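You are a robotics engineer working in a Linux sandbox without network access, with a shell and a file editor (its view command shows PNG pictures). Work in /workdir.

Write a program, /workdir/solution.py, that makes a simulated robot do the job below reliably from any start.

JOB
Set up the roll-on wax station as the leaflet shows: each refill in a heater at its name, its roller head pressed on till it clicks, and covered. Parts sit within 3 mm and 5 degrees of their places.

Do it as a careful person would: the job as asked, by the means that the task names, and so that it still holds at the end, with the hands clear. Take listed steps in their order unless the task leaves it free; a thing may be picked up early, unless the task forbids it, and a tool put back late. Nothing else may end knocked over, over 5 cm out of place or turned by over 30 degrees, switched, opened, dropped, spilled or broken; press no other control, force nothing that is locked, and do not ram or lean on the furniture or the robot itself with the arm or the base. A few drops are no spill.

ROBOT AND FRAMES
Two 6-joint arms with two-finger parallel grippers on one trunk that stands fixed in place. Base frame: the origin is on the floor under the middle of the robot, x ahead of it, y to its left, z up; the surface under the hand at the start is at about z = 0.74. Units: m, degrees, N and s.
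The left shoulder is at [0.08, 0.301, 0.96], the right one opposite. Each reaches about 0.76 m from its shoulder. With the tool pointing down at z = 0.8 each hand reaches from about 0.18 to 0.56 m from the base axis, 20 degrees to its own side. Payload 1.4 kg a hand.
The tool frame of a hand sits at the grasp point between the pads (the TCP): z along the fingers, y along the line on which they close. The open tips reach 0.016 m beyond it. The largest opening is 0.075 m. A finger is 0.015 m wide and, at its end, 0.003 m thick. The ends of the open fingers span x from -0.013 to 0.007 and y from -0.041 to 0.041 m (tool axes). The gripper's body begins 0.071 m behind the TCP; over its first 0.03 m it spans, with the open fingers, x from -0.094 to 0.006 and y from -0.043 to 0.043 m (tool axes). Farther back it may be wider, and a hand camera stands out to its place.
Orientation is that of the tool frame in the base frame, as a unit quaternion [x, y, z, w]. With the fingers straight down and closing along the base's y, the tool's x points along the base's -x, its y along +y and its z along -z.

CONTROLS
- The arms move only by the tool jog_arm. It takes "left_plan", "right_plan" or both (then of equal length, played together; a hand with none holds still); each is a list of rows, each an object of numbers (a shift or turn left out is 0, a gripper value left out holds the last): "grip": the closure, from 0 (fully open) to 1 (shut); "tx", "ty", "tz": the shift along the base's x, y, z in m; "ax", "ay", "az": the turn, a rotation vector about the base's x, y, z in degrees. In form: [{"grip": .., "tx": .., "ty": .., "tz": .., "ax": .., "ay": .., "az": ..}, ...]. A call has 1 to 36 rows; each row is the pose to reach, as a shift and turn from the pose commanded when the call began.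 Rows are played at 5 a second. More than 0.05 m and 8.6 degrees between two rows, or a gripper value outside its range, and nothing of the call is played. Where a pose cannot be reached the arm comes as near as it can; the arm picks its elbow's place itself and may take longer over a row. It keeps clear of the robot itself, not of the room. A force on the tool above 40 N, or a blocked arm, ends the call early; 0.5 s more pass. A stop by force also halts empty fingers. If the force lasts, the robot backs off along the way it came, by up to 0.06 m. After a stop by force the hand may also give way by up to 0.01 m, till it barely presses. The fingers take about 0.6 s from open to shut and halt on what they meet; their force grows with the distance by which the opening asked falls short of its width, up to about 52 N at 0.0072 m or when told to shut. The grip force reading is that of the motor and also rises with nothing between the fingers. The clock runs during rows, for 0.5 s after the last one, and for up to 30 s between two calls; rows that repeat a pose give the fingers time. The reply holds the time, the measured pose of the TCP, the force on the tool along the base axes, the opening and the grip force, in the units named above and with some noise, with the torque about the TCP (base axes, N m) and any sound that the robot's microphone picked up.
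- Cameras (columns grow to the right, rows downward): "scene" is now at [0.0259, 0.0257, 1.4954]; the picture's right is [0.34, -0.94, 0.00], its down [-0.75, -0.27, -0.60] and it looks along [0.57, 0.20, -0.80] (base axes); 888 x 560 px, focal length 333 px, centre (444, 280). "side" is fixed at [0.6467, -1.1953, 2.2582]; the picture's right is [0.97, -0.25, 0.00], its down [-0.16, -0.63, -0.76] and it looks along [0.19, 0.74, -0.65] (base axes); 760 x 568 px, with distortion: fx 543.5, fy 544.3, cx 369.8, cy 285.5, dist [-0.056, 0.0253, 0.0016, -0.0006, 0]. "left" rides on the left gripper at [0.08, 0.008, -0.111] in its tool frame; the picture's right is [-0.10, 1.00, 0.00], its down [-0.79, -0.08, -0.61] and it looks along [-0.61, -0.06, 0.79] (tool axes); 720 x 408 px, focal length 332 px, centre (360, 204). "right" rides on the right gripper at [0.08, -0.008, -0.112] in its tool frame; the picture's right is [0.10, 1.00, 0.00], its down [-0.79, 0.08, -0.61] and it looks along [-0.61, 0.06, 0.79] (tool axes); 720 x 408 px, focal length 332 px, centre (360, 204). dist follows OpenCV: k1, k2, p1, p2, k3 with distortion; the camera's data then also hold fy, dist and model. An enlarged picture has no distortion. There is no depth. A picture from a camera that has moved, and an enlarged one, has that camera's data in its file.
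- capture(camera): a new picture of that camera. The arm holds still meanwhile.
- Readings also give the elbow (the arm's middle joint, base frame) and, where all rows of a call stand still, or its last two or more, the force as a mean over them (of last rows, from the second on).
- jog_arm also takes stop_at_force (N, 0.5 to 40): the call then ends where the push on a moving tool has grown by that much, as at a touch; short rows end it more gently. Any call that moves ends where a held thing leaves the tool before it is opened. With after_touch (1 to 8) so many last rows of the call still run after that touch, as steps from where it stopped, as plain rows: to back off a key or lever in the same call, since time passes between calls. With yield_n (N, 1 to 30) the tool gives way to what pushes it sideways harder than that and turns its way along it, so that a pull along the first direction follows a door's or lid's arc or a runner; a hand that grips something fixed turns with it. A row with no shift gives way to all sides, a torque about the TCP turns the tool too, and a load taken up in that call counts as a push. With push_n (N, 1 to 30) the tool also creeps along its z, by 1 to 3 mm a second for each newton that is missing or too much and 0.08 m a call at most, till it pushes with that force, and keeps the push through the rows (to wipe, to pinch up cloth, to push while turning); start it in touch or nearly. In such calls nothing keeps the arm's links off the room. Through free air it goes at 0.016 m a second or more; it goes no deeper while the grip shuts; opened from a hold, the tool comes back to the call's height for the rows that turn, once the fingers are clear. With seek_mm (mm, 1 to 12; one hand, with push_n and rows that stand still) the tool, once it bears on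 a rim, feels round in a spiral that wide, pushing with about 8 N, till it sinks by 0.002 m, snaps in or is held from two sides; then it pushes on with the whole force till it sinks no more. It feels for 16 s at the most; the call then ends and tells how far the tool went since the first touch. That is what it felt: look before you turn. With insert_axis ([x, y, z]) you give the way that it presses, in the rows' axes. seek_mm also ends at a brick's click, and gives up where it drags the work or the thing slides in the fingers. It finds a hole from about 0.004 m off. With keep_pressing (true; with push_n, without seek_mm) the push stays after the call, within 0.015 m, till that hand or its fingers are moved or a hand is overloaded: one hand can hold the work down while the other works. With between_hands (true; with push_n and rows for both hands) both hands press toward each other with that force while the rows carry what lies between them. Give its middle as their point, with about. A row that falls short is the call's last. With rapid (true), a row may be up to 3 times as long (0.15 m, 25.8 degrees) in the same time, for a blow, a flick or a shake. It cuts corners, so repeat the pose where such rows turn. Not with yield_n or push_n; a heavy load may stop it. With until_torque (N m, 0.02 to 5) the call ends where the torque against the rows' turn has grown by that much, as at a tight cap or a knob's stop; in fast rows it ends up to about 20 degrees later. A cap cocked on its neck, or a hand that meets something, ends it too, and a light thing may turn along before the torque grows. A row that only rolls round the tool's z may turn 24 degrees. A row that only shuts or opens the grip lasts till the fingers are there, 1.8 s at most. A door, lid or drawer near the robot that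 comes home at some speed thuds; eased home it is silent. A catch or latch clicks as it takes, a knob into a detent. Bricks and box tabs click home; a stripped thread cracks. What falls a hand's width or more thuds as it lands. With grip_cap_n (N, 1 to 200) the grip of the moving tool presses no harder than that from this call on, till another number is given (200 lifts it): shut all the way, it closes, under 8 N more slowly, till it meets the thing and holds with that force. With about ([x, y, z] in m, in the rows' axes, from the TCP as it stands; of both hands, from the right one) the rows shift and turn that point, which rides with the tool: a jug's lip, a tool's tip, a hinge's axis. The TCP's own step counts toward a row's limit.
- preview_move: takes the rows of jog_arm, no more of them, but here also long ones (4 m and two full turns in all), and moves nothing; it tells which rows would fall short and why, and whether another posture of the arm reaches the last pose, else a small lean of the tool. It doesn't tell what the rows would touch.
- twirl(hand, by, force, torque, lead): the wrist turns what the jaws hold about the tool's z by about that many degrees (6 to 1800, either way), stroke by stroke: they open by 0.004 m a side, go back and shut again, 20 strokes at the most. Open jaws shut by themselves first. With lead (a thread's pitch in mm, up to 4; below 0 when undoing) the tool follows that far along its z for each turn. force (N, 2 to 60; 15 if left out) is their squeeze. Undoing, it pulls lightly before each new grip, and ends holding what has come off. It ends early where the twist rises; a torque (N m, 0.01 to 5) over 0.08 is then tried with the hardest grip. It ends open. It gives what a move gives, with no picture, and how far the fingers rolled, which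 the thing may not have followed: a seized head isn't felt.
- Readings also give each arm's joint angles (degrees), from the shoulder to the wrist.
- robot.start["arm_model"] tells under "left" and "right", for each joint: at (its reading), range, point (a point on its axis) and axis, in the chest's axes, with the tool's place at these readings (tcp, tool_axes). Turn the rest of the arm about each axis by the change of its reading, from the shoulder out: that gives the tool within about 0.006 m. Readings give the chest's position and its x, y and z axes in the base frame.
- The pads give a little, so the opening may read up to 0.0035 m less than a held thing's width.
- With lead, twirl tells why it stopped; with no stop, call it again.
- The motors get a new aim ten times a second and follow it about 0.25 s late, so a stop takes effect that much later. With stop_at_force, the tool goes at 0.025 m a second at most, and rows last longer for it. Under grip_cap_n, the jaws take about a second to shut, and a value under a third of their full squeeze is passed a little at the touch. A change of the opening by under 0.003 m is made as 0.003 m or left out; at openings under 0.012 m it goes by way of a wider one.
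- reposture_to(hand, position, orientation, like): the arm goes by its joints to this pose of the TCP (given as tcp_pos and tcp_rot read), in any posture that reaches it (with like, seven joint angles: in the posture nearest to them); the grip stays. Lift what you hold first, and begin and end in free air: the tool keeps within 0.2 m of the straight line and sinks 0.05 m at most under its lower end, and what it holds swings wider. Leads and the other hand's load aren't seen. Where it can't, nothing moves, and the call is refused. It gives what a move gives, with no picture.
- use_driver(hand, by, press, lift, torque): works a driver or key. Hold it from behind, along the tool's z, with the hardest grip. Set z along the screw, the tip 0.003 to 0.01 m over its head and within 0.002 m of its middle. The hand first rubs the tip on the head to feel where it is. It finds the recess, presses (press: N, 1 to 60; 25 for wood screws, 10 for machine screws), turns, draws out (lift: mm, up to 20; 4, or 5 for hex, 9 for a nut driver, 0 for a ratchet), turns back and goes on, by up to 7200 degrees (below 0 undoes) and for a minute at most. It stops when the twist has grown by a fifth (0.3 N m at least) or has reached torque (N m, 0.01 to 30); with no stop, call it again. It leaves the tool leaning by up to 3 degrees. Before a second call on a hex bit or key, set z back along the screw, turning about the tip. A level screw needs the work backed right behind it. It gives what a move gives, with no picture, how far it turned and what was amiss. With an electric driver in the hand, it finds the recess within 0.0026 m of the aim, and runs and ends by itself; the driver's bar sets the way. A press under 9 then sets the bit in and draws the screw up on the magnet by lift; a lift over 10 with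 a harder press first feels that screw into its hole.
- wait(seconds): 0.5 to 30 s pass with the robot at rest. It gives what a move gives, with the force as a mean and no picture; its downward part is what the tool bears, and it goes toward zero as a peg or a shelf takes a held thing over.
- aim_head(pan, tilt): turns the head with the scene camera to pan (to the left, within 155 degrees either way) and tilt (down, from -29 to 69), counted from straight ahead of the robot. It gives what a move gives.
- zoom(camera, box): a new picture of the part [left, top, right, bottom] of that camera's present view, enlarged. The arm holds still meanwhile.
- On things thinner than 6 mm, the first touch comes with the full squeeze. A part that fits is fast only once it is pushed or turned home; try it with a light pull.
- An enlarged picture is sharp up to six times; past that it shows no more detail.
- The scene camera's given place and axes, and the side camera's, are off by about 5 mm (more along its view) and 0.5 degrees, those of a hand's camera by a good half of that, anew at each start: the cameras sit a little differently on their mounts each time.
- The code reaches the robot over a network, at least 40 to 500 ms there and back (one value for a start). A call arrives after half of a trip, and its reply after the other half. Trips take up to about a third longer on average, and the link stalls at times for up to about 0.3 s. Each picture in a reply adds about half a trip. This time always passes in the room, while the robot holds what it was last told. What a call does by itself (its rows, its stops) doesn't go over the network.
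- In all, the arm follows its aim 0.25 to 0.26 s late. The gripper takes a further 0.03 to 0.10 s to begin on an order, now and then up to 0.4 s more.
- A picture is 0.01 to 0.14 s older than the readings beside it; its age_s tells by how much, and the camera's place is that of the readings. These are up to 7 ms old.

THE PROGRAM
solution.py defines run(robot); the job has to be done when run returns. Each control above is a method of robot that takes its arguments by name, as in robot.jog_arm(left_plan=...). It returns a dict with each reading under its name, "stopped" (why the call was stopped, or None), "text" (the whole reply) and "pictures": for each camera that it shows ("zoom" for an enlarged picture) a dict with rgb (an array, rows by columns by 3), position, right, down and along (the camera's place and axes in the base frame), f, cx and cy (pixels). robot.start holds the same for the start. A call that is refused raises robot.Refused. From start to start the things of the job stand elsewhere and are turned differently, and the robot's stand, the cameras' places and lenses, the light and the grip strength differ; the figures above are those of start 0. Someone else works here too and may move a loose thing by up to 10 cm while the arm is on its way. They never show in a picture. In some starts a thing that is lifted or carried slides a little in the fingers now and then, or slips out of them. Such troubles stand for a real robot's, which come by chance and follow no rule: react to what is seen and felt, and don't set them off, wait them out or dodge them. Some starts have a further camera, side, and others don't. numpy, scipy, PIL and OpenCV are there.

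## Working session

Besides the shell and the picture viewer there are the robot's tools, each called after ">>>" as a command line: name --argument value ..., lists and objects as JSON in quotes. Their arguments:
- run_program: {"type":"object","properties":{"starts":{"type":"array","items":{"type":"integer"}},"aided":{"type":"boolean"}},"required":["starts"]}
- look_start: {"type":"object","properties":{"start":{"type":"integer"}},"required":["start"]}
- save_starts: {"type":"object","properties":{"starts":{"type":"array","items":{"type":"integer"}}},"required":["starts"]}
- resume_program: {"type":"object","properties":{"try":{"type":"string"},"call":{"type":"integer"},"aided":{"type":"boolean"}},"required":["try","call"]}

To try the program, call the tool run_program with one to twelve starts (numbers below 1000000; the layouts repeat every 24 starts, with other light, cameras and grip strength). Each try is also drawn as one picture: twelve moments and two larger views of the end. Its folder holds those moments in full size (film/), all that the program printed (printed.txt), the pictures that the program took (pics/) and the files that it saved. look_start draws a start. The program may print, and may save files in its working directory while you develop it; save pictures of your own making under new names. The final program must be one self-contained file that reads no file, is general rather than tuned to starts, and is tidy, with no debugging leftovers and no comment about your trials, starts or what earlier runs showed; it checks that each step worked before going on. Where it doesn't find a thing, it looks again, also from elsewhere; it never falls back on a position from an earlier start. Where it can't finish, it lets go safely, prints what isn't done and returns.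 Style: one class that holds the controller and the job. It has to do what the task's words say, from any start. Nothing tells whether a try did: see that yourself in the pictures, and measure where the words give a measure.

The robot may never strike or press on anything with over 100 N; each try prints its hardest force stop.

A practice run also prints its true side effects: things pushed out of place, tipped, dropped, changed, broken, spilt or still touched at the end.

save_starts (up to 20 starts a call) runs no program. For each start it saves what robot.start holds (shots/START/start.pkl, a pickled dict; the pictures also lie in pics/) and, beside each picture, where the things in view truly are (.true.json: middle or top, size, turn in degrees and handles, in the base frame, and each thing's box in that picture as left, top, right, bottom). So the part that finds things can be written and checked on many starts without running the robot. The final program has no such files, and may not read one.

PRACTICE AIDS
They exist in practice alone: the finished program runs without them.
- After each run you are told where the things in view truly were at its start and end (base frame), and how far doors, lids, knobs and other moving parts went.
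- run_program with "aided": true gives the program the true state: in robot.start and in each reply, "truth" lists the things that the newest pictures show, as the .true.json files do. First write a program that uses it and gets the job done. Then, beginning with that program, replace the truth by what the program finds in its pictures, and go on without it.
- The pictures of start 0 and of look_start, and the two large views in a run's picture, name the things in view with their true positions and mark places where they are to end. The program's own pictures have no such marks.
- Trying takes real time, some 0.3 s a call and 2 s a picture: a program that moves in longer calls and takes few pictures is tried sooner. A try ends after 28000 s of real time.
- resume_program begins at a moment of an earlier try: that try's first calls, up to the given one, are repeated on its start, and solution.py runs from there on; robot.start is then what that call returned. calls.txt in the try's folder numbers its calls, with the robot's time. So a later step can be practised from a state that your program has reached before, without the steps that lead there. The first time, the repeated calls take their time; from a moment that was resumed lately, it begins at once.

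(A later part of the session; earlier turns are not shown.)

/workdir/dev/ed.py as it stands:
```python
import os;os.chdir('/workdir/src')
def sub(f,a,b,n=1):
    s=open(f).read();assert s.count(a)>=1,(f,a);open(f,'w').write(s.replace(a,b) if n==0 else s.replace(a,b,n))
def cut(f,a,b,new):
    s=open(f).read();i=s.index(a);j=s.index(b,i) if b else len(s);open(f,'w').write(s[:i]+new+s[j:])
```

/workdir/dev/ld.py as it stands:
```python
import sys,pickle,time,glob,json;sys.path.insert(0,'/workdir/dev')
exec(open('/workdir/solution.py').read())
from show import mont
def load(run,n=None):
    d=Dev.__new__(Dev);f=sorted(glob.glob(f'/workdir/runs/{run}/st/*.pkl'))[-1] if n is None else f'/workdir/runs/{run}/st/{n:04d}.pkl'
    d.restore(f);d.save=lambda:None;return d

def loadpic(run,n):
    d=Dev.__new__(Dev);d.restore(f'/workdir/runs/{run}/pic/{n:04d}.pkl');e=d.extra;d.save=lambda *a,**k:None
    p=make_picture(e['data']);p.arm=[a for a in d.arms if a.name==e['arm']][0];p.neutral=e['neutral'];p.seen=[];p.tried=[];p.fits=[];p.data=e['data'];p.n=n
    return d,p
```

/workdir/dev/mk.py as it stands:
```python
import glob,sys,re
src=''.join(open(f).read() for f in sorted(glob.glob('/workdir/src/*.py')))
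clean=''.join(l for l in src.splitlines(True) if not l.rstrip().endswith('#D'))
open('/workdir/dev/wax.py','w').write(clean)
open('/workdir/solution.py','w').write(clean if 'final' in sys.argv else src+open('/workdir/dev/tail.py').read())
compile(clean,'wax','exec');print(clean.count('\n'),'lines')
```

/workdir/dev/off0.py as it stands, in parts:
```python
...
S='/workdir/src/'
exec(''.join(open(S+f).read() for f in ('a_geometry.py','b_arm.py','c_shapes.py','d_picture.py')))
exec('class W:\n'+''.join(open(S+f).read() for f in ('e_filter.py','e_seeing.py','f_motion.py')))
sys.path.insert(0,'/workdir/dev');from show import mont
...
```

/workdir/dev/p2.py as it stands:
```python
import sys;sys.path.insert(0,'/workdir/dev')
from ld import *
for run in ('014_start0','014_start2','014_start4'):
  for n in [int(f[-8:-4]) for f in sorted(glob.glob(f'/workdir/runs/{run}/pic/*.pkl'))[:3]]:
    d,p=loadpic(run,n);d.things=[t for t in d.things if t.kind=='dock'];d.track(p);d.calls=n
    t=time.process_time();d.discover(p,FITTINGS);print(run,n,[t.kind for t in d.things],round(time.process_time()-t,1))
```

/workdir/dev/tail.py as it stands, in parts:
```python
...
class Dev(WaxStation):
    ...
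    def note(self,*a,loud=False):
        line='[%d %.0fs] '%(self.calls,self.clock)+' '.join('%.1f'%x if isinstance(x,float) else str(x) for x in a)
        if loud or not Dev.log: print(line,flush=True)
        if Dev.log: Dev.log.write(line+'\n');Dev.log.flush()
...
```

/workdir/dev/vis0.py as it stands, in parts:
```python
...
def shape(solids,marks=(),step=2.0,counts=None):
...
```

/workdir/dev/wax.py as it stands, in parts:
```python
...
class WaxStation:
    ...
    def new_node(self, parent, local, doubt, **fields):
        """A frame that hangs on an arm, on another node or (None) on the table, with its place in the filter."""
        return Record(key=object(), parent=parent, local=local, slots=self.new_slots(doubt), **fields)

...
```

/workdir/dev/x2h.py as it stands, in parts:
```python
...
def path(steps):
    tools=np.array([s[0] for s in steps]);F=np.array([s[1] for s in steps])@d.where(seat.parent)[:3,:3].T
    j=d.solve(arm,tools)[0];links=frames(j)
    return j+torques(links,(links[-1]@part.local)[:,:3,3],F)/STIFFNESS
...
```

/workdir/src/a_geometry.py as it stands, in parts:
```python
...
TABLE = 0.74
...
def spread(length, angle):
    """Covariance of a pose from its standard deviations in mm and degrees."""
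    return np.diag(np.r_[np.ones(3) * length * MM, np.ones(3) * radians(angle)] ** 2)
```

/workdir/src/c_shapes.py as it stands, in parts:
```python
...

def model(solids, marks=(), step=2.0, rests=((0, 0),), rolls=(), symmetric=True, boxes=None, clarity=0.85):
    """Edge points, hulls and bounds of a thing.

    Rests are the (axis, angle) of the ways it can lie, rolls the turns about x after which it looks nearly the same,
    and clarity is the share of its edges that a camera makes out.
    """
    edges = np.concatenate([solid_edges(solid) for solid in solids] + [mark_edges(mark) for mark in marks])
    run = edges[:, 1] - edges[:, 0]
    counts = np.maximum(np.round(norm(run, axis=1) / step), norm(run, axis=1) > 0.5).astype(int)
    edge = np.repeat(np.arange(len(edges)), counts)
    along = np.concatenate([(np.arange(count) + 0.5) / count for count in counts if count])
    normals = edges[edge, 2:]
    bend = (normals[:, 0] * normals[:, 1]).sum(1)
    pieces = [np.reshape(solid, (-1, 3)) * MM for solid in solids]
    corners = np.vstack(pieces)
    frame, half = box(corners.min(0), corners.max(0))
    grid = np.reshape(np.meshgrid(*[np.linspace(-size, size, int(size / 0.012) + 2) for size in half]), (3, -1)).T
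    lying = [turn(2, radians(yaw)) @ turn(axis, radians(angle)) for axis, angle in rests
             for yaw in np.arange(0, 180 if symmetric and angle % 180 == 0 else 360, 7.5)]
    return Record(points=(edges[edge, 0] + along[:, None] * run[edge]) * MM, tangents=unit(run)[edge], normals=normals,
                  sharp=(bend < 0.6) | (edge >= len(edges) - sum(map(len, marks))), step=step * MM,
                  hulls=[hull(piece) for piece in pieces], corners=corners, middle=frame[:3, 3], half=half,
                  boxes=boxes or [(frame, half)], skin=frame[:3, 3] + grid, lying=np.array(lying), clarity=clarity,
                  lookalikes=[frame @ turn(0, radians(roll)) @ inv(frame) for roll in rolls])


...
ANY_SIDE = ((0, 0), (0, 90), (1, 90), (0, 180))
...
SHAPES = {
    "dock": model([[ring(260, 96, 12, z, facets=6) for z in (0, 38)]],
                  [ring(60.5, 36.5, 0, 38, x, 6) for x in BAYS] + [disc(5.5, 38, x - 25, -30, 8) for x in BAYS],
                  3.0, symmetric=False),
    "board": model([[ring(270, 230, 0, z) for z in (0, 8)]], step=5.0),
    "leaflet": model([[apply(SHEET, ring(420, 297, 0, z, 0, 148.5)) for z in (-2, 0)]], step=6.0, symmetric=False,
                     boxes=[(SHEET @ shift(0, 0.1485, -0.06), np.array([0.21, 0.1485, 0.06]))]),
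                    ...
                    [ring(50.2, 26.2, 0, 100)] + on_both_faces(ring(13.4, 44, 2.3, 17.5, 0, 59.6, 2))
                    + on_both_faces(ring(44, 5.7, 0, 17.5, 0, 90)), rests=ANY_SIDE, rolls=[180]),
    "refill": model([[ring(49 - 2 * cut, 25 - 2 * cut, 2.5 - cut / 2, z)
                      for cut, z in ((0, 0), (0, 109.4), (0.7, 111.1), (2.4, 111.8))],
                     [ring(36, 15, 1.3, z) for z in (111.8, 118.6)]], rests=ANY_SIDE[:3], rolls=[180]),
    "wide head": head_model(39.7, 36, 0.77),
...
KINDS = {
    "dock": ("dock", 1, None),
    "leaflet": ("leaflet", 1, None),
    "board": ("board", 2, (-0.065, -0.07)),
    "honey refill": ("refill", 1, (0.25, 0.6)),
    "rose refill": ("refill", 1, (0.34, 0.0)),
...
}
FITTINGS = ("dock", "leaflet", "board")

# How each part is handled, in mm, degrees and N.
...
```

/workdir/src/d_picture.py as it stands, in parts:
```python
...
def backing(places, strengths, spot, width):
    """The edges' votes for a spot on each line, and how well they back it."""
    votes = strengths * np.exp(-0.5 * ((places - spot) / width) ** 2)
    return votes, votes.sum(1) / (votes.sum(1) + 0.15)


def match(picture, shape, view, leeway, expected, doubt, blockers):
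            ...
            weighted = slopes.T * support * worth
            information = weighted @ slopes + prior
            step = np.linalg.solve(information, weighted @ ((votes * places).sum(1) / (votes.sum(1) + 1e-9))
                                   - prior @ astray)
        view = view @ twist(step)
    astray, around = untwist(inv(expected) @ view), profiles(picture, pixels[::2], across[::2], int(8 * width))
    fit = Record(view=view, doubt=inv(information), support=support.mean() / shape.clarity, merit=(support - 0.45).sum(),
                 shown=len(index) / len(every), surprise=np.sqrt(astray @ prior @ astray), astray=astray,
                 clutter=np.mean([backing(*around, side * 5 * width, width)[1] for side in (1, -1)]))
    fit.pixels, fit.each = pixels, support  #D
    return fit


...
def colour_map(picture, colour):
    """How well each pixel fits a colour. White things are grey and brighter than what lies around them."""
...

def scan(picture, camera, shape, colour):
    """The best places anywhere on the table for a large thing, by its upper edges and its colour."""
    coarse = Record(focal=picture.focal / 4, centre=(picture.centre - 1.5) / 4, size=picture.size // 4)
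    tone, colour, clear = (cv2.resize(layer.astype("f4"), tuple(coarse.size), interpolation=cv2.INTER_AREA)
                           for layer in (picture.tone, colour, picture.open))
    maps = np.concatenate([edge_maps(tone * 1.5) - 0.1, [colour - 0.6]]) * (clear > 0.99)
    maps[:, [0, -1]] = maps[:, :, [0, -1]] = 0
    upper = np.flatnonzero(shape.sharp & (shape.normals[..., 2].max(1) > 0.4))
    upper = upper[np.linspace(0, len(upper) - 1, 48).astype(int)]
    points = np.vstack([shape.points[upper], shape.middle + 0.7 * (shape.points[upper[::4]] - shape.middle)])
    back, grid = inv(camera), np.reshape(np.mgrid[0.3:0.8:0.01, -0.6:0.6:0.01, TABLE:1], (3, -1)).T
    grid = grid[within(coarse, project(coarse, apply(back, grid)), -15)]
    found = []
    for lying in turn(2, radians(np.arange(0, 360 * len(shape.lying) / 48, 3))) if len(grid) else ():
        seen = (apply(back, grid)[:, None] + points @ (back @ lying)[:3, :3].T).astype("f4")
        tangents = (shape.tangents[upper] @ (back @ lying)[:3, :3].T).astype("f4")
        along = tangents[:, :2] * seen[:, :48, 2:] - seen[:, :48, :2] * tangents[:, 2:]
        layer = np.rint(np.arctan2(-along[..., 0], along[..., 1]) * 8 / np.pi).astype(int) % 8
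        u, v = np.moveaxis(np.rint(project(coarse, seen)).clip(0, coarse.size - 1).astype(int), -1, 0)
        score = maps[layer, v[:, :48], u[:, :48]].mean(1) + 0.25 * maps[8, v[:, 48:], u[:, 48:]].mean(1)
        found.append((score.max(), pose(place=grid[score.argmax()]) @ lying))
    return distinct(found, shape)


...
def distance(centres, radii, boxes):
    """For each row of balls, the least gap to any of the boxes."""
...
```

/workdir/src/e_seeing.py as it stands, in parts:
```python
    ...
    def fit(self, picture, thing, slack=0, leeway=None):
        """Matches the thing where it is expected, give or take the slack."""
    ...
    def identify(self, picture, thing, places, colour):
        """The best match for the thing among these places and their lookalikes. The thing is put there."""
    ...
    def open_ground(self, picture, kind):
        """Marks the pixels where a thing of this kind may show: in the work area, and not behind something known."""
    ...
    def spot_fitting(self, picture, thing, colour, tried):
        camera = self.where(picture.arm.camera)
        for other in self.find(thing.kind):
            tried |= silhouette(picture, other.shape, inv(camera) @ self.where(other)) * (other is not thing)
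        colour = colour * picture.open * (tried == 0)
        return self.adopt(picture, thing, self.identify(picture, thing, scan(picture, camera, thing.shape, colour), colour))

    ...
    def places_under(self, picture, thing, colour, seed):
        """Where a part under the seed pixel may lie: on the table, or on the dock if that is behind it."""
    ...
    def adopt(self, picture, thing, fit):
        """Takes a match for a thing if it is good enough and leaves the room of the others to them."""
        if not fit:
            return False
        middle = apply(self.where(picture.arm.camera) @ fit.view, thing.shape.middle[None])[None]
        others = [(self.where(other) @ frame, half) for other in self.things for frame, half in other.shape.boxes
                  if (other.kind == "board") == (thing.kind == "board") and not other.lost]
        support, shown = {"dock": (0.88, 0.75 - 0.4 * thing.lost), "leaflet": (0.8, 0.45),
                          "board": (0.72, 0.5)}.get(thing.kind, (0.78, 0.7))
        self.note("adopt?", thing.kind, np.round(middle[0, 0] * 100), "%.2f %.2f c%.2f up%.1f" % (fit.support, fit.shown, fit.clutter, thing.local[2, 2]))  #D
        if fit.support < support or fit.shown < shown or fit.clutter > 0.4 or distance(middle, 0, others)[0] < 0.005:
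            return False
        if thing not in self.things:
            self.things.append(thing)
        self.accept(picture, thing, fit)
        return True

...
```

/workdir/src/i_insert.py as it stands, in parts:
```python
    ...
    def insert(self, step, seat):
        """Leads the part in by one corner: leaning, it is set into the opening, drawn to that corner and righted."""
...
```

```bash
cd /workdir && python3 - <<'E'
exec(open('/workdir/dev/ed.py').read())
sub('c_shapes.py','FITTINGS = ("dock", "leaflet", "board")\n','''
# The large things: the x, y and turns within which they are looked for, and the support and share of edges in view
# that make a match believable.
FITTINGS = {
    "dock": Record(x=(0.3, 0.72), y=(-0.4, 0.4), yaw=(0, 360), support=0.88, shown=0.75),
    "leaflet": Record(x=(0.58, 0.85), y=(-0.45, 0.45), yaw=(-125, -55), support=0.8, shown=0.45),
    "board": Record(x=(0.3, 0.72), y=(-0.6, 0.6), yaw=(0, 180), support=0.72, shown=0.5),
}
''')
sub('d_picture.py','def scan(picture, camera, shape, colour):\n    """The best places anywhere on the table','def scan(picture, camera, shape, colour, bounds):\n    """The best places within the bounds')
sub('d_picture.py','np.mgrid[0.3:0.8:0.01, -0.6:0.6:0.01, TABLE:1]','np.mgrid[slice(*bounds.x, 0.01), slice(*bounds.y, 0.01), TABLE:1]')
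sub('d_picture.py','np.arange(0, 360 * len(shape.lying) / 48, 3)','np.arange(*bounds.yaw, 3)')
sub('e_seeing.py','''        return self.adopt(picture, thing, self.identify(picture, thing, scan(picture, camera, thing.shape, colour), colour))''','''        places = scan(picture, camera, thing.shape, colour, FITTINGS[thing.kind])
        return self.adopt(picture, thing, self.identify(picture, thing, places, colour))''')
cut('e_seeing.py','''        support, shown = {"dock"''','''        self.note("adopt?"''','''        least = FITTINGS.get(thing.kind, Record(support=0.78, shown=0.7))
''')
sub('e_seeing.py','''        if fit.support < support or fit.shown < shown or fit.clutter > 0.4 or distance(middle, 0, others)[0] < 0.005:
''','''        if (fit.support < least.support or fit.shown < least.shown - 0.4 * thing.lost
                or (fit.clutter > 0.4 and thing.kind not in FITTINGS) or distance(middle, 0, others)[0] < 0.005):
''')
sub('c_shapes.py','step=6.0, symmetric=False,','step=6.0,')
sub('c_shapes.py','3.0, symmetric=False),','3.0),')
sub('c_shapes.py','rolls=(), symmetric=True, boxes','rolls=(), boxes')
sub('c_shapes.py','180 if symmetric and angle % 180 == 0 else 360','360 if angle % 180 else 180')
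E
python3 dev/mk.py; cat > dev/p4.py <<'E'
import sys;sys.path.insert(0,'/workdir/dev')
from ld import *
# close-ups: clutter of true and false detections
for run,n,kind in (('014_start0',29,'wide head'),('014_start0',25,'narrow head'),('014_start0',32,'medium head'),('014_start0',14,'cover'),('014_start0',36,'cover'),('014_start0',9,'sleeve'),('014_start0',10,'sleeve'),('014_start0',24,'aloe refill')):
    d,shot=loadpic(run,n);d.calls=n;d.missing=lambda k:1
    t=d.new_node(None,np.eye(4),spread(1,1));t.kind,t.shape,t.lost=kind,SHAPES[KINDS[kind][0]],False
    d.open_ground(shot,kind);shot.open|=(n==29);c=colour_map(shot,KINDS[kind][2]);seed=shot.size/2
    t0=time.process_time();d.adopt(shot,t,d.identify(shot,t,d.places_under(shot,t,c,seed),c*shot.open));
E
OMP_NUM_THREADS=1 python3 dev/p2.py | grep -v board; OMP_NUM_THREADS=1 python3 dev/p4.py
```

```text
1633 lines
[4 9s] adopt? dock [47.  5. 75.] 0.97 0.75 c0.13 up1.0
[4 9s] adopt? leaflet [74. 12. 87.] 0.96 0.21 c0.30 up1.0
[6 13s] adopt? leaflet [75. 13. 87.] 0.91 0.80 c0.27 up1.0
014_start0 6 ['dock', 'leaflet'] 0.9
[8 19s] adopt? leaflet [69. 33. 87.] 0.56 0.29 c0.17 up1.0
[4 9s] adopt? dock [43.  5. 75.] 0.97 0.81 c0.13 up1.0
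[4 9s] adopt? leaflet [77.  5. 87.] 0.96 0.32 c0.38 up1.0
014_start2 4 ['dock'] 3.6
[6 14s] adopt? leaflet [77.  4. 87.] 0.90 0.81 c0.38 up1.0
014_start2 6 ['dock', 'leaflet'] 0.9
[8 20s] adopt? leaflet [69. 32. 87.] 0.63 0.29 c0.17 up1.0
[4 10s] adopt? dock [ 50. -14.  77.] 0.94 0.79 c0.18 up1.0
[4 10s] adopt? leaflet [74.  0. 88.] 0.81 0.41 c0.27 up1.0
[6 15s] adopt? leaflet [74.  0. 87.] 0.81 0.56 c0.49 up1.0
[8 21s] adopt? leaflet [70. 31. 87.] 0.29 0.35 c0.20 up1.0
[29 53s] adopt? wide head [ 53. -66.  75.] 0.66 0.88 c0.36 up0.0
[25 53s] adopt? narrow head [ 47. -20.  76.] 0.68 1.00 c0.37 up-0.3
[32 67s] adopt? medium head [ 42. -17.  75.] 0.34 0.97 c0.19 up-0.6
[14 33s] adopt? cover [38. 44. 76.] 0.86 0.78 c0.25 up1.0
[36 75s] adopt? cover [38. 50. 76.] 0.89 1.00 c0.09 up1.0
[9 19s] adopt? sleeve [60. 34. 80.] 0.94 1.00 c0.17 up1.0
[10 19s] adopt? sleeve [41. 26. 80.] 0.89 1.00 c0.21 up1.0
[24 53s] adopt? aloe refill [ 50. -29.  81.] 0.94 0.92 c0.11 up-1.0
```

```bash
cd /workdir && python3 - <<'E'
exec(open('/workdir/dev/ed.py').read())
sub('c_shapes.py','rests=ANY_SIDE, rolls=[180]),','rests=ANY_SIDE),')
sub('c_shapes.py','rests=ANY_SIDE[:3], rolls=[180]),','rests=ANY_SIDE[:3]),')
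sub('d_picture.py','''                 clutter=np.mean([backing(*around, side * 5 * width, width)[1] for side in (1, -1)]))''','''                 contrast=support.mean() - np.mean([backing(*around, side * 5 * width, width)[1] for side in (1, -1)]))''')
sub('e_seeing.py','(fit.clutter > 0.4 and','(fit.contrast < 0.33 and')
sub('e_seeing.py','fit.shown, fit.clutter,','fit.shown, fit.contrast,')
sub('/workdir/dev/p4.py','seed=shot.size/2','seed=np.array(np.unravel_index(cv2.GaussianBlur(c,(0,0),40).argmax(),c.shape)[::-1]) if "head" in kind and n!=29 else shot.size/2')
E
python3 dev/mk.py; OMP_NUM_THREADS=1 python3 dev/p4.py; rm -rf runs/00[2-8]_* runs/013_* runs/012_*; free -m | head -2
```

```text
1633 lines
[29 53s] adopt? wide head [ 53. -66.  75.] 0.66 0.88 c0.15 up0.0
[25 53s] adopt? narrow head [ 46. -20.  76.] 0.85 1.00 c0.47 up-0.3
[32 67s] adopt? medium head [ 40. -14.  76.] 0.92 0.97 c0.58 up-0.3
[14 33s] adopt? cover [38. 44. 76.] 0.86 0.78 c0.48 up1.0
[36 75s] adopt? cover [38. 50. 76.] 0.89 1.00 c0.67 up1.0
[9 19s] adopt? sleeve [60. 34. 80.] 0.94 1.00 c0.63 up1.0
[10 19s] adopt? sleeve [41. 26. 80.] 0.89 1.00 c0.55 up1.0
[24 53s] adopt? aloe refill [ 50. -29.  81.] 0.74 0.88 c0.46 up1.0
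               total        used        free      shared  buff/cache   available
Mem:            3984         354        3499          13         355        3629
```

>>> run_program --starts '[0,1,2,3,5]' --aided true

```text
start 0: the program ran to its end; ended at 921 s after 491 calls; force stops 2, the hardest at 55 N; side effects: wax cover0 is still touched; picture: runs/022_start0/film.png
truly, at the start (base frame, m): wax heater dock middle [0.486, 0.042, 0.759], turned -8.0 degrees; heater sleeve middle [0.493, 0.363, 0.798], turned -71.0 degrees; honey wax refill middle [0.501, -0.137, 0.807], turned -88.0 degrees; roller cover middle [0.362, 0.498, 0.76], turned -136.0 degrees; heater sleeve middle [0.39, 0.268, 0.798], turned -162.0 degrees; rose wax refill middle [0.547, -0.212, 0.807], turned -93.0 degrees; roller cover middle [0.36, 0.444, 0.76], turned 39.0 degrees; heater sleeve middle [0.581, 0.348, 0.798], turned 172.0 degrees; aloe wax refill middle [0.491, -0.288, 0.807], turned -84.0 degrees; roller cover middle [0.413, 0.35, 0.76], turned -91.0 degrees; wide roller head middle [0.343, -0.241, 0.751], turned 76.0 degrees; medium roller head middle [0.395, -0.14, 0.759], turned 75.0 degrees; narrow roller head middle [0.451, -0.196, 0.759], turned 83.0 degrees; right wax station board middle [0.492, -0.209, 0.748], turned -93.0 degrees; left wax station board middle [0.475, 0.403, 0.744], turned -80.0 degrees
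truly, at the end (base frame, m): wax heater dock middle [0.486, 0.042, 0.759], turned -8.0 degrees; heater sleeve middle [0.486, 0.048, 0.804], turned -8.0 degrees; honey wax refill middle [0.401, 0.059, 0.825], turned -7.0 degrees; roller cover middle [0.257, 0.448, 1.015], turned -154.0 degrees; heater sleeve middle [0.57, 0.037, 0.804], turned 172.0 degrees; rose wax refill middle [0.487, 0.047, 0.825], turned -8.0 degrees; roller cover middle [0.422, -0.122, 0.76], turned -60.0 degrees; heater sleeve middle [0.402, 0.059, 0.804], turned 172.0 degrees; aloe wax refill middle [0.57, 0.037, 0.825], turned -8.0 degrees; roller cover middle [0.557, 0.191, 0.752], turned -179.0 degrees; wide roller head middle [0.401, 0.059, 0.893], turned -8.0 degrees; medium roller head middle [0.487, 0.049, 0.895], turned 173.0 degrees; narrow roller head middle [0.57, 0.037, 0.893], turned 171.0 degrees; left wax station board middle [0.475, 0.403, 0.744], turned -80.0 degrees; right wax station board middle [0.492, -0.209, 0.748], turned -93.0 degrees
[329 611s] STOP stopped in row 2 (right hand): the force on the tool passed its limit at 40 N (the readings are from after the
[329 611s] SETBACK the right arm was stopped in row 2 (right hand): the force on the tool passed its limit at 40 N (the readings are from after the stop); the commanded pose is now the measured one
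[377 701s] TROUBLE the left arm finds no free way
[377 701s] SETBACK the left arm finds no free way
[405 753s] TROUBLE the left arm does not reach
[405 753s] SETBACK the left arm does not reach
[437 816s] TROUBLE the left arm does not reach
[437 816s] SETBACK the left arm does not reach
[481 898s] TROUBLE the cover does not go in
[481 898s] SETBACK the cover does not go in
[482 900s] SETBACK no grasp brings the cover to its place
[483 902s] SETBACK no grasp brings the cover to its place
[484 905s] SETBACK no grasp brings the cover to its place
[485 907s] SETBACK no grasp brings the cover to its place
Stopped, since no grasp brings the cover to its place.
[490 917s] STOP stopped in row 3 (left hand): the force on the tool passed its limit at 55 N (the readings are from after the 
Not done at the honey bay: cover.
Not done at the rose bay: cover.
Not done at the aloe bay: cover.
[491 921s] end [3, 3, 3] cpu 120.1

start 1: the program ran to its end; ended at 585 s after 273 calls; force stops 0; side effects: wax head2 is still touched; picture: runs/022_start1/film.png
truly, at the start (base frame, m): wax heater dock middle [0.543, -0.067, 0.759], turned -1.0 degrees; heater sleeve middle [0.465, 0.336, 0.798], turned -57.0 degrees; honey wax refill middle [0.573, -0.293, 0.807], turned -77.0 degrees; roller cover middle [0.407, 0.356, 0.757], turned 77.0 degrees; heater sleeve middle [0.51, 0.22, 0.798], turned 14.0 degrees; rose wax refill middle [0.549, -0.369, 0.807], turned 121.0 degrees; roller cover middle [0.418, 0.238, 0.76], turned 80.0 degrees; heater sleeve middle [0.691, 0.293, 0.769], turned 101.0 degrees; aloe wax refill middle [0.553, -0.456, 0.807], turned -101.0 degrees; roller cover middle [0.415, 0.117, 0.76], turned -29.0 degrees; wide roller head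 middle [0.442, -0.473, 0.759], turned 30.0 degrees; medium roller head middle [0.455, -0.328, 0.759], turned 51.0 degrees; narrow roller head middle [0.403, -0.41, 0.753], turned -38.0 degrees; left wax station board middle [0.516, 0.211, 0.744], turned -89.0 degrees; right wax station board middle [0.539, -0.388, 0.748], turned -77.0 degrees
truly, at the end (base frame, m): wax heater dock middle [0.543, -0.067, 0.759], turned -1.0 degrees; heater sleeve middle [0.542, -0.062, 0.804], turned -1.0 degrees; honey wax refill middle [0.456, -0.06, 0.825], turned -1.0 degrees; roller cover middle [0.407, 0.356, 0.757], turned 77.0 degrees; heater sleeve middle [0.628, -0.063, 0.804], turned -1.0 degrees; rose wax refill middle [0.543, -0.062, 0.825], turned 179.0 degrees; roller cover middle [0.418, 0.238, 0.76], turned 80.0 degrees; heater sleeve middle [0.457, -0.06, 0.804], turned -1.0 degrees; aloe wax refill middle [0.629, -0.064, 0.825], turned -1.0 degrees; roller cover middle [0.415, 0.117, 0.76], turned -29.0 degrees; wide roller head middle [0.442, -0.473, 0.759], turned 30.0 degrees; medium roller head middle [0.455, -0.328, 0.759], turned 51.0 degrees; narrow roller head middle [0.263, -0.442, 1.005], turned 64.0 degrees; right wax station board middle [0.539, -0.388, 0.748], turned -77.0 degrees; left wax station board middle [0.516, 0.211, 0.744], turned -89.0 degrees
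truly, parts that move: nail bar stool seat turns from 0 (shut) to 360 (open) degrees: 0 at the start, 0 to 0 on the way, 0 at the end
[250 531s] TROUBLE the right arm does not reach
[250 531s] SETBACK the right arm does not reach
[253 537s] TROUBLE the right arm does not reach
[253 537s] SETBACK the right arm does not reach
[256 543s] TROUBLE the right arm does not reach
[256 543s] SETBACK the right arm does not reach
[259 550s] TROUBLE the right arm does not reach
[259 550s] SETBACK the right arm does not reach
[262 556s] TROUBLE the right arm does not reach
[262 556s] SETBACK the right arm does not reach
[265 562s] TROUBLE the right arm does not reach
[265 562s] SETBACK the right arm does not reach
[268 568s] TROUBLE the right arm does not reach
[268 568s] SETBACK the right arm does not reach
[271 575s] TROUBLE the right arm does not reach
[271 575s] SETBACK the right arm does not reach
Stopped, since the right arm does not reach.
Not done at the honey bay: wide head, cover.
Not done at the rose bay: medium head, cover.
Not done at the aloe bay: narrow head, cover.
[273 585s] end [2, 2, 2] cpu 96.4

start 2: the program ran to its end; ended at 359 s after 151 calls; force stops 18, the hardest at 95 N; side effects: wax heater1 is still touched; picture: runs/022_start2/film.png
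truly, at the start (base frame, m): wax heater dock middle [0.456, 0.041, 0.759], turned 42.0 degrees; heater sleeve middle [0.389, 0.237, 0.798], turned -24.0 degrees; honey wax refill middle [0.566, -0.245, 0.807], turned 81.0 degrees; roller cover middle [0.513, 0.43, 0.76], turned -30.0 degrees; heater sleeve middle [0.288, 0.374, 0.757], turned 116.0 degrees; rose wax refill middle [0.525, -0.319, 0.807], turned -99.0 degrees; roller cover middle [0.393, 0.322, 0.76], turned 127.0 degrees; heater sleeve middle [0.522, 0.237, 0.798], turned -29.0 degrees; aloe wax refill middle [0.468, -0.363, 0.807], turned 165.0 degrees; roller cover middle [0.451, 0.237, 0.76], turned -84.0 degrees; wide roller head middle [0.362, -0.366, 0.759], turned 53.0 degrees; medium roller head middle [0.448, -0.245, 0.759], turned -179.0 degrees; narrow roller head middle [0.347, -0.292, 0.757], turned 172.0 degrees; left wax station board middle [0.491, 0.327, 0.744], turned -84.0 degrees; right wax station board middle [0.471, -0.311, 0.748], turned -99.0 degrees
truly, at the end (base frame, m): wax heater dock middle [0.456, 0.041, 0.759], turned 42.0 degrees; heater sleeve middle [0.452, 0.046, 0.804], turned -137.0 degrees; honey wax refill middle [0.566, -0.245, 0.807], turned 81.0 degrees; roller cover middle [0.513, 0.43, 0.76], turned -30.0 degrees; heater sleeve middle [0.281, 0.373, 0.758], turned 117.0 degrees; rose wax refill middle [0.525, -0.319, 0.807], turned -99.0 degrees; roller cover middle [0.393, 0.322, 0.76], turned 127.0 degrees; heater sleeve middle [0.515, 0.102, 0.804], turned -138.0 degrees; aloe wax refill middle [0.468, -0.363, 0.807], turned 165.0 degrees; roller cover middle [0.451, 0.237, 0.76], turned -84.0 degrees; wide roller head middle [0.362, -0.366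, 0.759], turned 53.0 degrees; medium roller head middle [0.448, -0.245, 0.759], turned -179.0 degrees; narrow roller head middle [0.347, -0.292, 0.757], turned 172.0 degrees; left wax station board middle [0.491, 0.327, 0.744], turned -84.0 degrees; right wax station board middle [0.471, -0.311, 0.748], turned -99.0 degrees; purple spa shorts middle [0.731, 0.471, 0.773], its own corners (two of the hem, then the upper outer ends) [[0.685, 0.481, 0.741], [0.694, 0.352, 0.741], [0.798, 0.353, 0.746], [0.824, 0.501, 0.742]], the middle of its top edge [0.751, 0.395, 0.741], 18% lying open
dings are from after the 
[142 338s] SETBACK the left arm was stopped in row 2 (left hand): the force on the tool passed its limit at 50 N (the readings are from after the stop) (hand on the robot's body); the commanded pose is now the measured one
[143 340s] STOP stopped in row 2 (left hand): the force on the tool passed its limit at 50 N (the readings are from after the 
[144 343s] STOP stopped in row 2 (left hand): the force on the tool passed its limit at 49 N (the readings are from after the 
[144 343s] SETBACK the left arm was stopped in row 2 (left hand): the force on the tool passed its limit at 49 N (the readings are from after the stop) (hand on the robot's body); the commanded pose is now the measured one
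[145 344s] STOP stopped in row 2 (left hand): the force on the tool passed its limit at 60 N (the readings are from after the 
[146 348s] STOP stopped in row 2 (left hand): the force on the tool passed its limit at 50 N (the readings are from after the 
[146 348s] SETBACK the left arm was stopped in row 2 (left hand): the force on the tool passed its limit at 50 N (the readings are from after the stop) (hand on the robot's body); the commanded pose is now the measured one
[147 349s] STOP stopped in row 2 (left hand): the force on the tool passed its limit at 51 N (the readings are from after the 
[148 353s] STOP stopped in row 2 (left hand): the force on the tool passed its limit at 51 N (the readings are from after the 
[148 353s] SETBACK the left arm was stopped in row 2 (left hand): the force on the tool passed its limit at 51 N (the readings are from after the stop) (hand on the robot's body); the commanded pose is now the measured one
[149 354s] STOP stopped in row 2 (left hand): the force on the tool passed its limit at 49 N (the readings are from after the 
Stopped, since the left arm was stopped in row 2 (left hand): the force on the tool passed its limit at 51 N (the readings are from after the stop) (hand on the robot's body); the commanded pose is now the measured one.
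[150 357s] STOP stopped in row 2 (left hand): the force on the tool passed its limit at 49 N (the readings are from after the 
[151 358s] STOP stopped in row 3 (left hand): the force on the tool passed its limit at 58 N (the readings are from after the 
Not done at the honey bay: sleeve, honey refill, wide head, cover.
Not done at the rose bay: rose refill, medium head, cover.
Not done at the aloe bay: aloe refill, narrow head, cover.
[151 358s] end [0, 1, 1] cpu 91.8

start 3: the program ran to its end; ended at 783 s after 448 calls; force stops 0; side effects: none; picture: runs/022_start3/film.png
truly, at the start (base frame, m): wax heater dock middle [0.535, -0.019, 0.759], turned -155.0 degrees; heater sleeve middle [0.628, 0.374, 0.798], turned -54.0 degrees; honey wax refill middle [0.584, -0.233, 0.807], turned -94.0 degrees; roller cover middle [0.455, 0.42, 0.76], turned -126.0 degrees; heater sleeve middle [0.334, 0.305, 0.757], turned 96.0 degrees; rose wax refill middle [0.578, -0.318, 0.807], turned -94.0 degrees; roller cover middle [0.51, 0.283, 0.76], turned -175.0 degrees; heater sleeve middle [0.53, 0.344, 0.798], turned 80.0 degrees; aloe wax refill middle [0.526, -0.355, 0.807], turned -123.0 degrees; roller cover middle [0.45, 0.191, 0.76], turned 10.0 degrees; wide roller head middle [0.394, -0.382, 0.753], turned -100.0 degrees; medium roller head middle [0.479, -0.226, 0.763], turned -94.0 degrees; narrow roller head middle [0.433, -0.283, 0.759], turned 87.0 degrees; right wax station board middle [0.523, -0.314, 0.748], turned -94.0 degrees
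truly, at the end (base frame, m): wax heater dock middle [0.537, -0.031, 0.759], turned -149.0 degrees; heater sleeve middle [0.54, -0.036, 0.804], turned -149.0 degrees; honey wax refill middle [0.611, 0.008, 0.825], turned 31.0 degrees; roller cover middle [0.455, 0.42, 0.76], turned -126.0 degrees; heater sleeve middle [0.466, -0.081, 0.804], turned 31.0 degrees; rose wax refill middle [0.541, -0.036, 0.825], turned 31.0 degrees; roller cover middle [0.51, 0.283, 0.76], turned -175.0 degrees; heater sleeve middle [0.612, 0.008, 0.804], turned 31.0 degrees; aloe wax refill middle [0.466, -0.08, 0.825], turned -149.0 degrees; roller cover middle [0.45, 0.191, 0.76], turned 10.0 degrees; wide roller head middle [0.611, 0.008, 0.894], turned 30.0 degrees; medium roller head middle [0.413, 0.081, 0.755], turned -149.0 degrees; narrow roller head middle [0.433, -0.283, 0.759], turned 87.0 degrees; right wax station board middle [0.523, -0.314, 0.748], turned -94.0 degrees; left wax station board middle [0.53, 0.289, 0.744], turned -88.0 degrees
truly, parts that move: nail bar stool seat turns from 0 (shut) to 360 (open) degrees: 0 at the start, 0 to 0 on the way, 0 at the end
[230 401s] SETBACK the honey refill does not sit in its place
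[246 426s] TROUBLE the left arm finds no free way
[246 426s] SETBACK the left arm finds no free way
[437 748s] SETBACK no grasp brings the medium head to its place
[439 755s] SETBACK no grasp brings the medium head to its place
[441 759s] SETBACK no grasp brings the medium head to its place
[442 762s] SETBACK no grasp brings the medium head to its place
[443 766s] SETBACK no grasp brings the medium head to its place
[444 769s] SETBACK no grasp brings the medium head to its place
[445 772s] SETBACK no grasp brings the medium head to its place
[446 776s] SETBACK no grasp brings the medium head to its place
Stopped, since no grasp brings the medium head to its place.
Not done at the honey bay: cover.
Not done at the rose bay: medium head, cover.
Not done at the aloe bay: narrow head, cover.
[448 783s] end [3, 2, 2] cpu 143.9

start 5: the program ran to its end; ended at 524 s after 282 calls; force stops 0; side effects: none; picture: runs/022_start5/film.png
truly, at the start (base frame, m): wax heater dock middle [0.551, -0.092, 0.759], turned -150.0 degrees; heater sleeve middle [0.507, 0.356, 0.798], turned -10.0 degrees; honey wax refill middle [0.609, -0.293, 0.807], turned -89.0 degrees; roller cover middle [0.561, 0.292, 0.76], turned 100.0 degrees; heater sleeve middle [0.581, 0.145, 0.798], turned 104.0 degrees; rose wax refill middle [0.565, -0.349, 0.807], turned 11.0 degrees; roller cover middle [0.492, 0.253, 0.76], turned -8.0 degrees; heater sleeve middle [0.504, 0.111, 0.798], turned 142.0 degrees; aloe wax refill middle [0.611, -0.463, 0.807], turned -89.0 degrees; roller cover middle [0.455, 0.204, 0.757], turned 168.0 degrees; wide roller head middle [0.552, -0.435, 0.759], turned 126.0 degrees; medium roller head middle [0.504, -0.295, 0.763], turned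 -89.0 degrees; narrow roller head middle [0.458, -0.344, 0.759], turned 101.0 degrees; right wax station board middle [0.555, -0.379, 0.748], turned -89.0 degrees; left wax station board middle [0.584, 0.221, 0.744], turned -92.0 degrees
truly, at the end (base frame, m): wax heater dock middle [0.551, -0.093, 0.759], turned -148.0 degrees; heater sleeve middle [0.482, -0.143, 0.804], turned -148.0 degrees; honey wax refill middle [0.626, -0.054, 0.825], turned 34.0 degrees; roller cover middle [0.561, 0.292, 0.76], turned 100.0 degrees; heater sleeve middle [0.554, -0.098, 0.804], turned 32.0 degrees; rose wax refill middle [0.554, -0.098, 0.825], turned 32.0 degrees; roller cover middle [0.492, 0.253, 0.76], turned -8.0 degrees; heater sleeve middle [0.627, -0.054, 0.804], turned 32.0 degrees; aloe wax refill middle [0.483, -0.143, 0.825], turned -148.0 degrees; roller cover middle [0.455, 0.204, 0.757], turned 168.0 degrees; wide roller head middle [0.626, -0.054, 0.896], turned 35.0 degrees; medium roller head middle [0.504, -0.295, 0.763], turned -89.0 degrees; narrow roller head middle [0.458, -0.344, 0.759], turned 101.0 degrees; right wax station board middle [0.555, -0.379, 0.748], turned -89.0 degrees
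truly, parts that move: pink mailer right front ear turns from 90 (shut) to 0 (open) degrees: -0 at the start, -0 to -0 on the way, -0 at the end; pink mailer front wall turns from 90 (shut) to 0 (open) degrees: 0 at the start, 0 to 0 on the way, 0 at the end
[272 489s] SETBACK no grasp brings the medium head to its place
[274 495s] SETBACK no grasp brings the medium head to its place
[275 498s] SETBACK no grasp brings the medium head to its place
[276 502s] SETBACK no grasp brings the medium head to its place
[277 505s] SETBACK no grasp brings the medium head to its place
[278 508s] SETBACK no grasp brings the medium head to its place
[279 512s] SETBACK no grasp brings the medium head to its place
[280 515s] SETBACK no grasp brings the medium head to its place
Stopped, since no grasp brings the medium head to its place.
Not done at the honey bay: cover.
Not done at the rose bay: medium head, cover.
Not done at the aloe bay: narrow head, cover.
[282 524s] end [3, 2, 2] cpu 89.3
```

```bash
cd /workdir; wc -l src/*; ls runs | tail -30; df -h . | tail -1
```

```text
   86 src/a_geometry.py
   97 src/b_arm.py
  187 src/c_shapes.py
  242 src/d_picture.py
   21 src/e_0class.py
   81 src/e_filter.py
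  304 src/e_seeing.py
  209 src/f_motion.py
  107 src/g_plan.py
   71 src/h_job.py
   83 src/i_insert.py
  160 src/j_run.py
 1648 total
009_start1
010_start0
010_start2
010_start3
010_start30
010_start31
010_start32
010_start33
010_start34
010_start35
010_start4
010_start5
011_start0
014_start0
014_start2
014_start4
015_start0
016_start0
017_start0
018_start0
019_start0
020_start0
021_start0
022_start0
022_start1
022_start2
022_start3
022_start5
/dev/vda        252G  4.2G   77G   6% /
```

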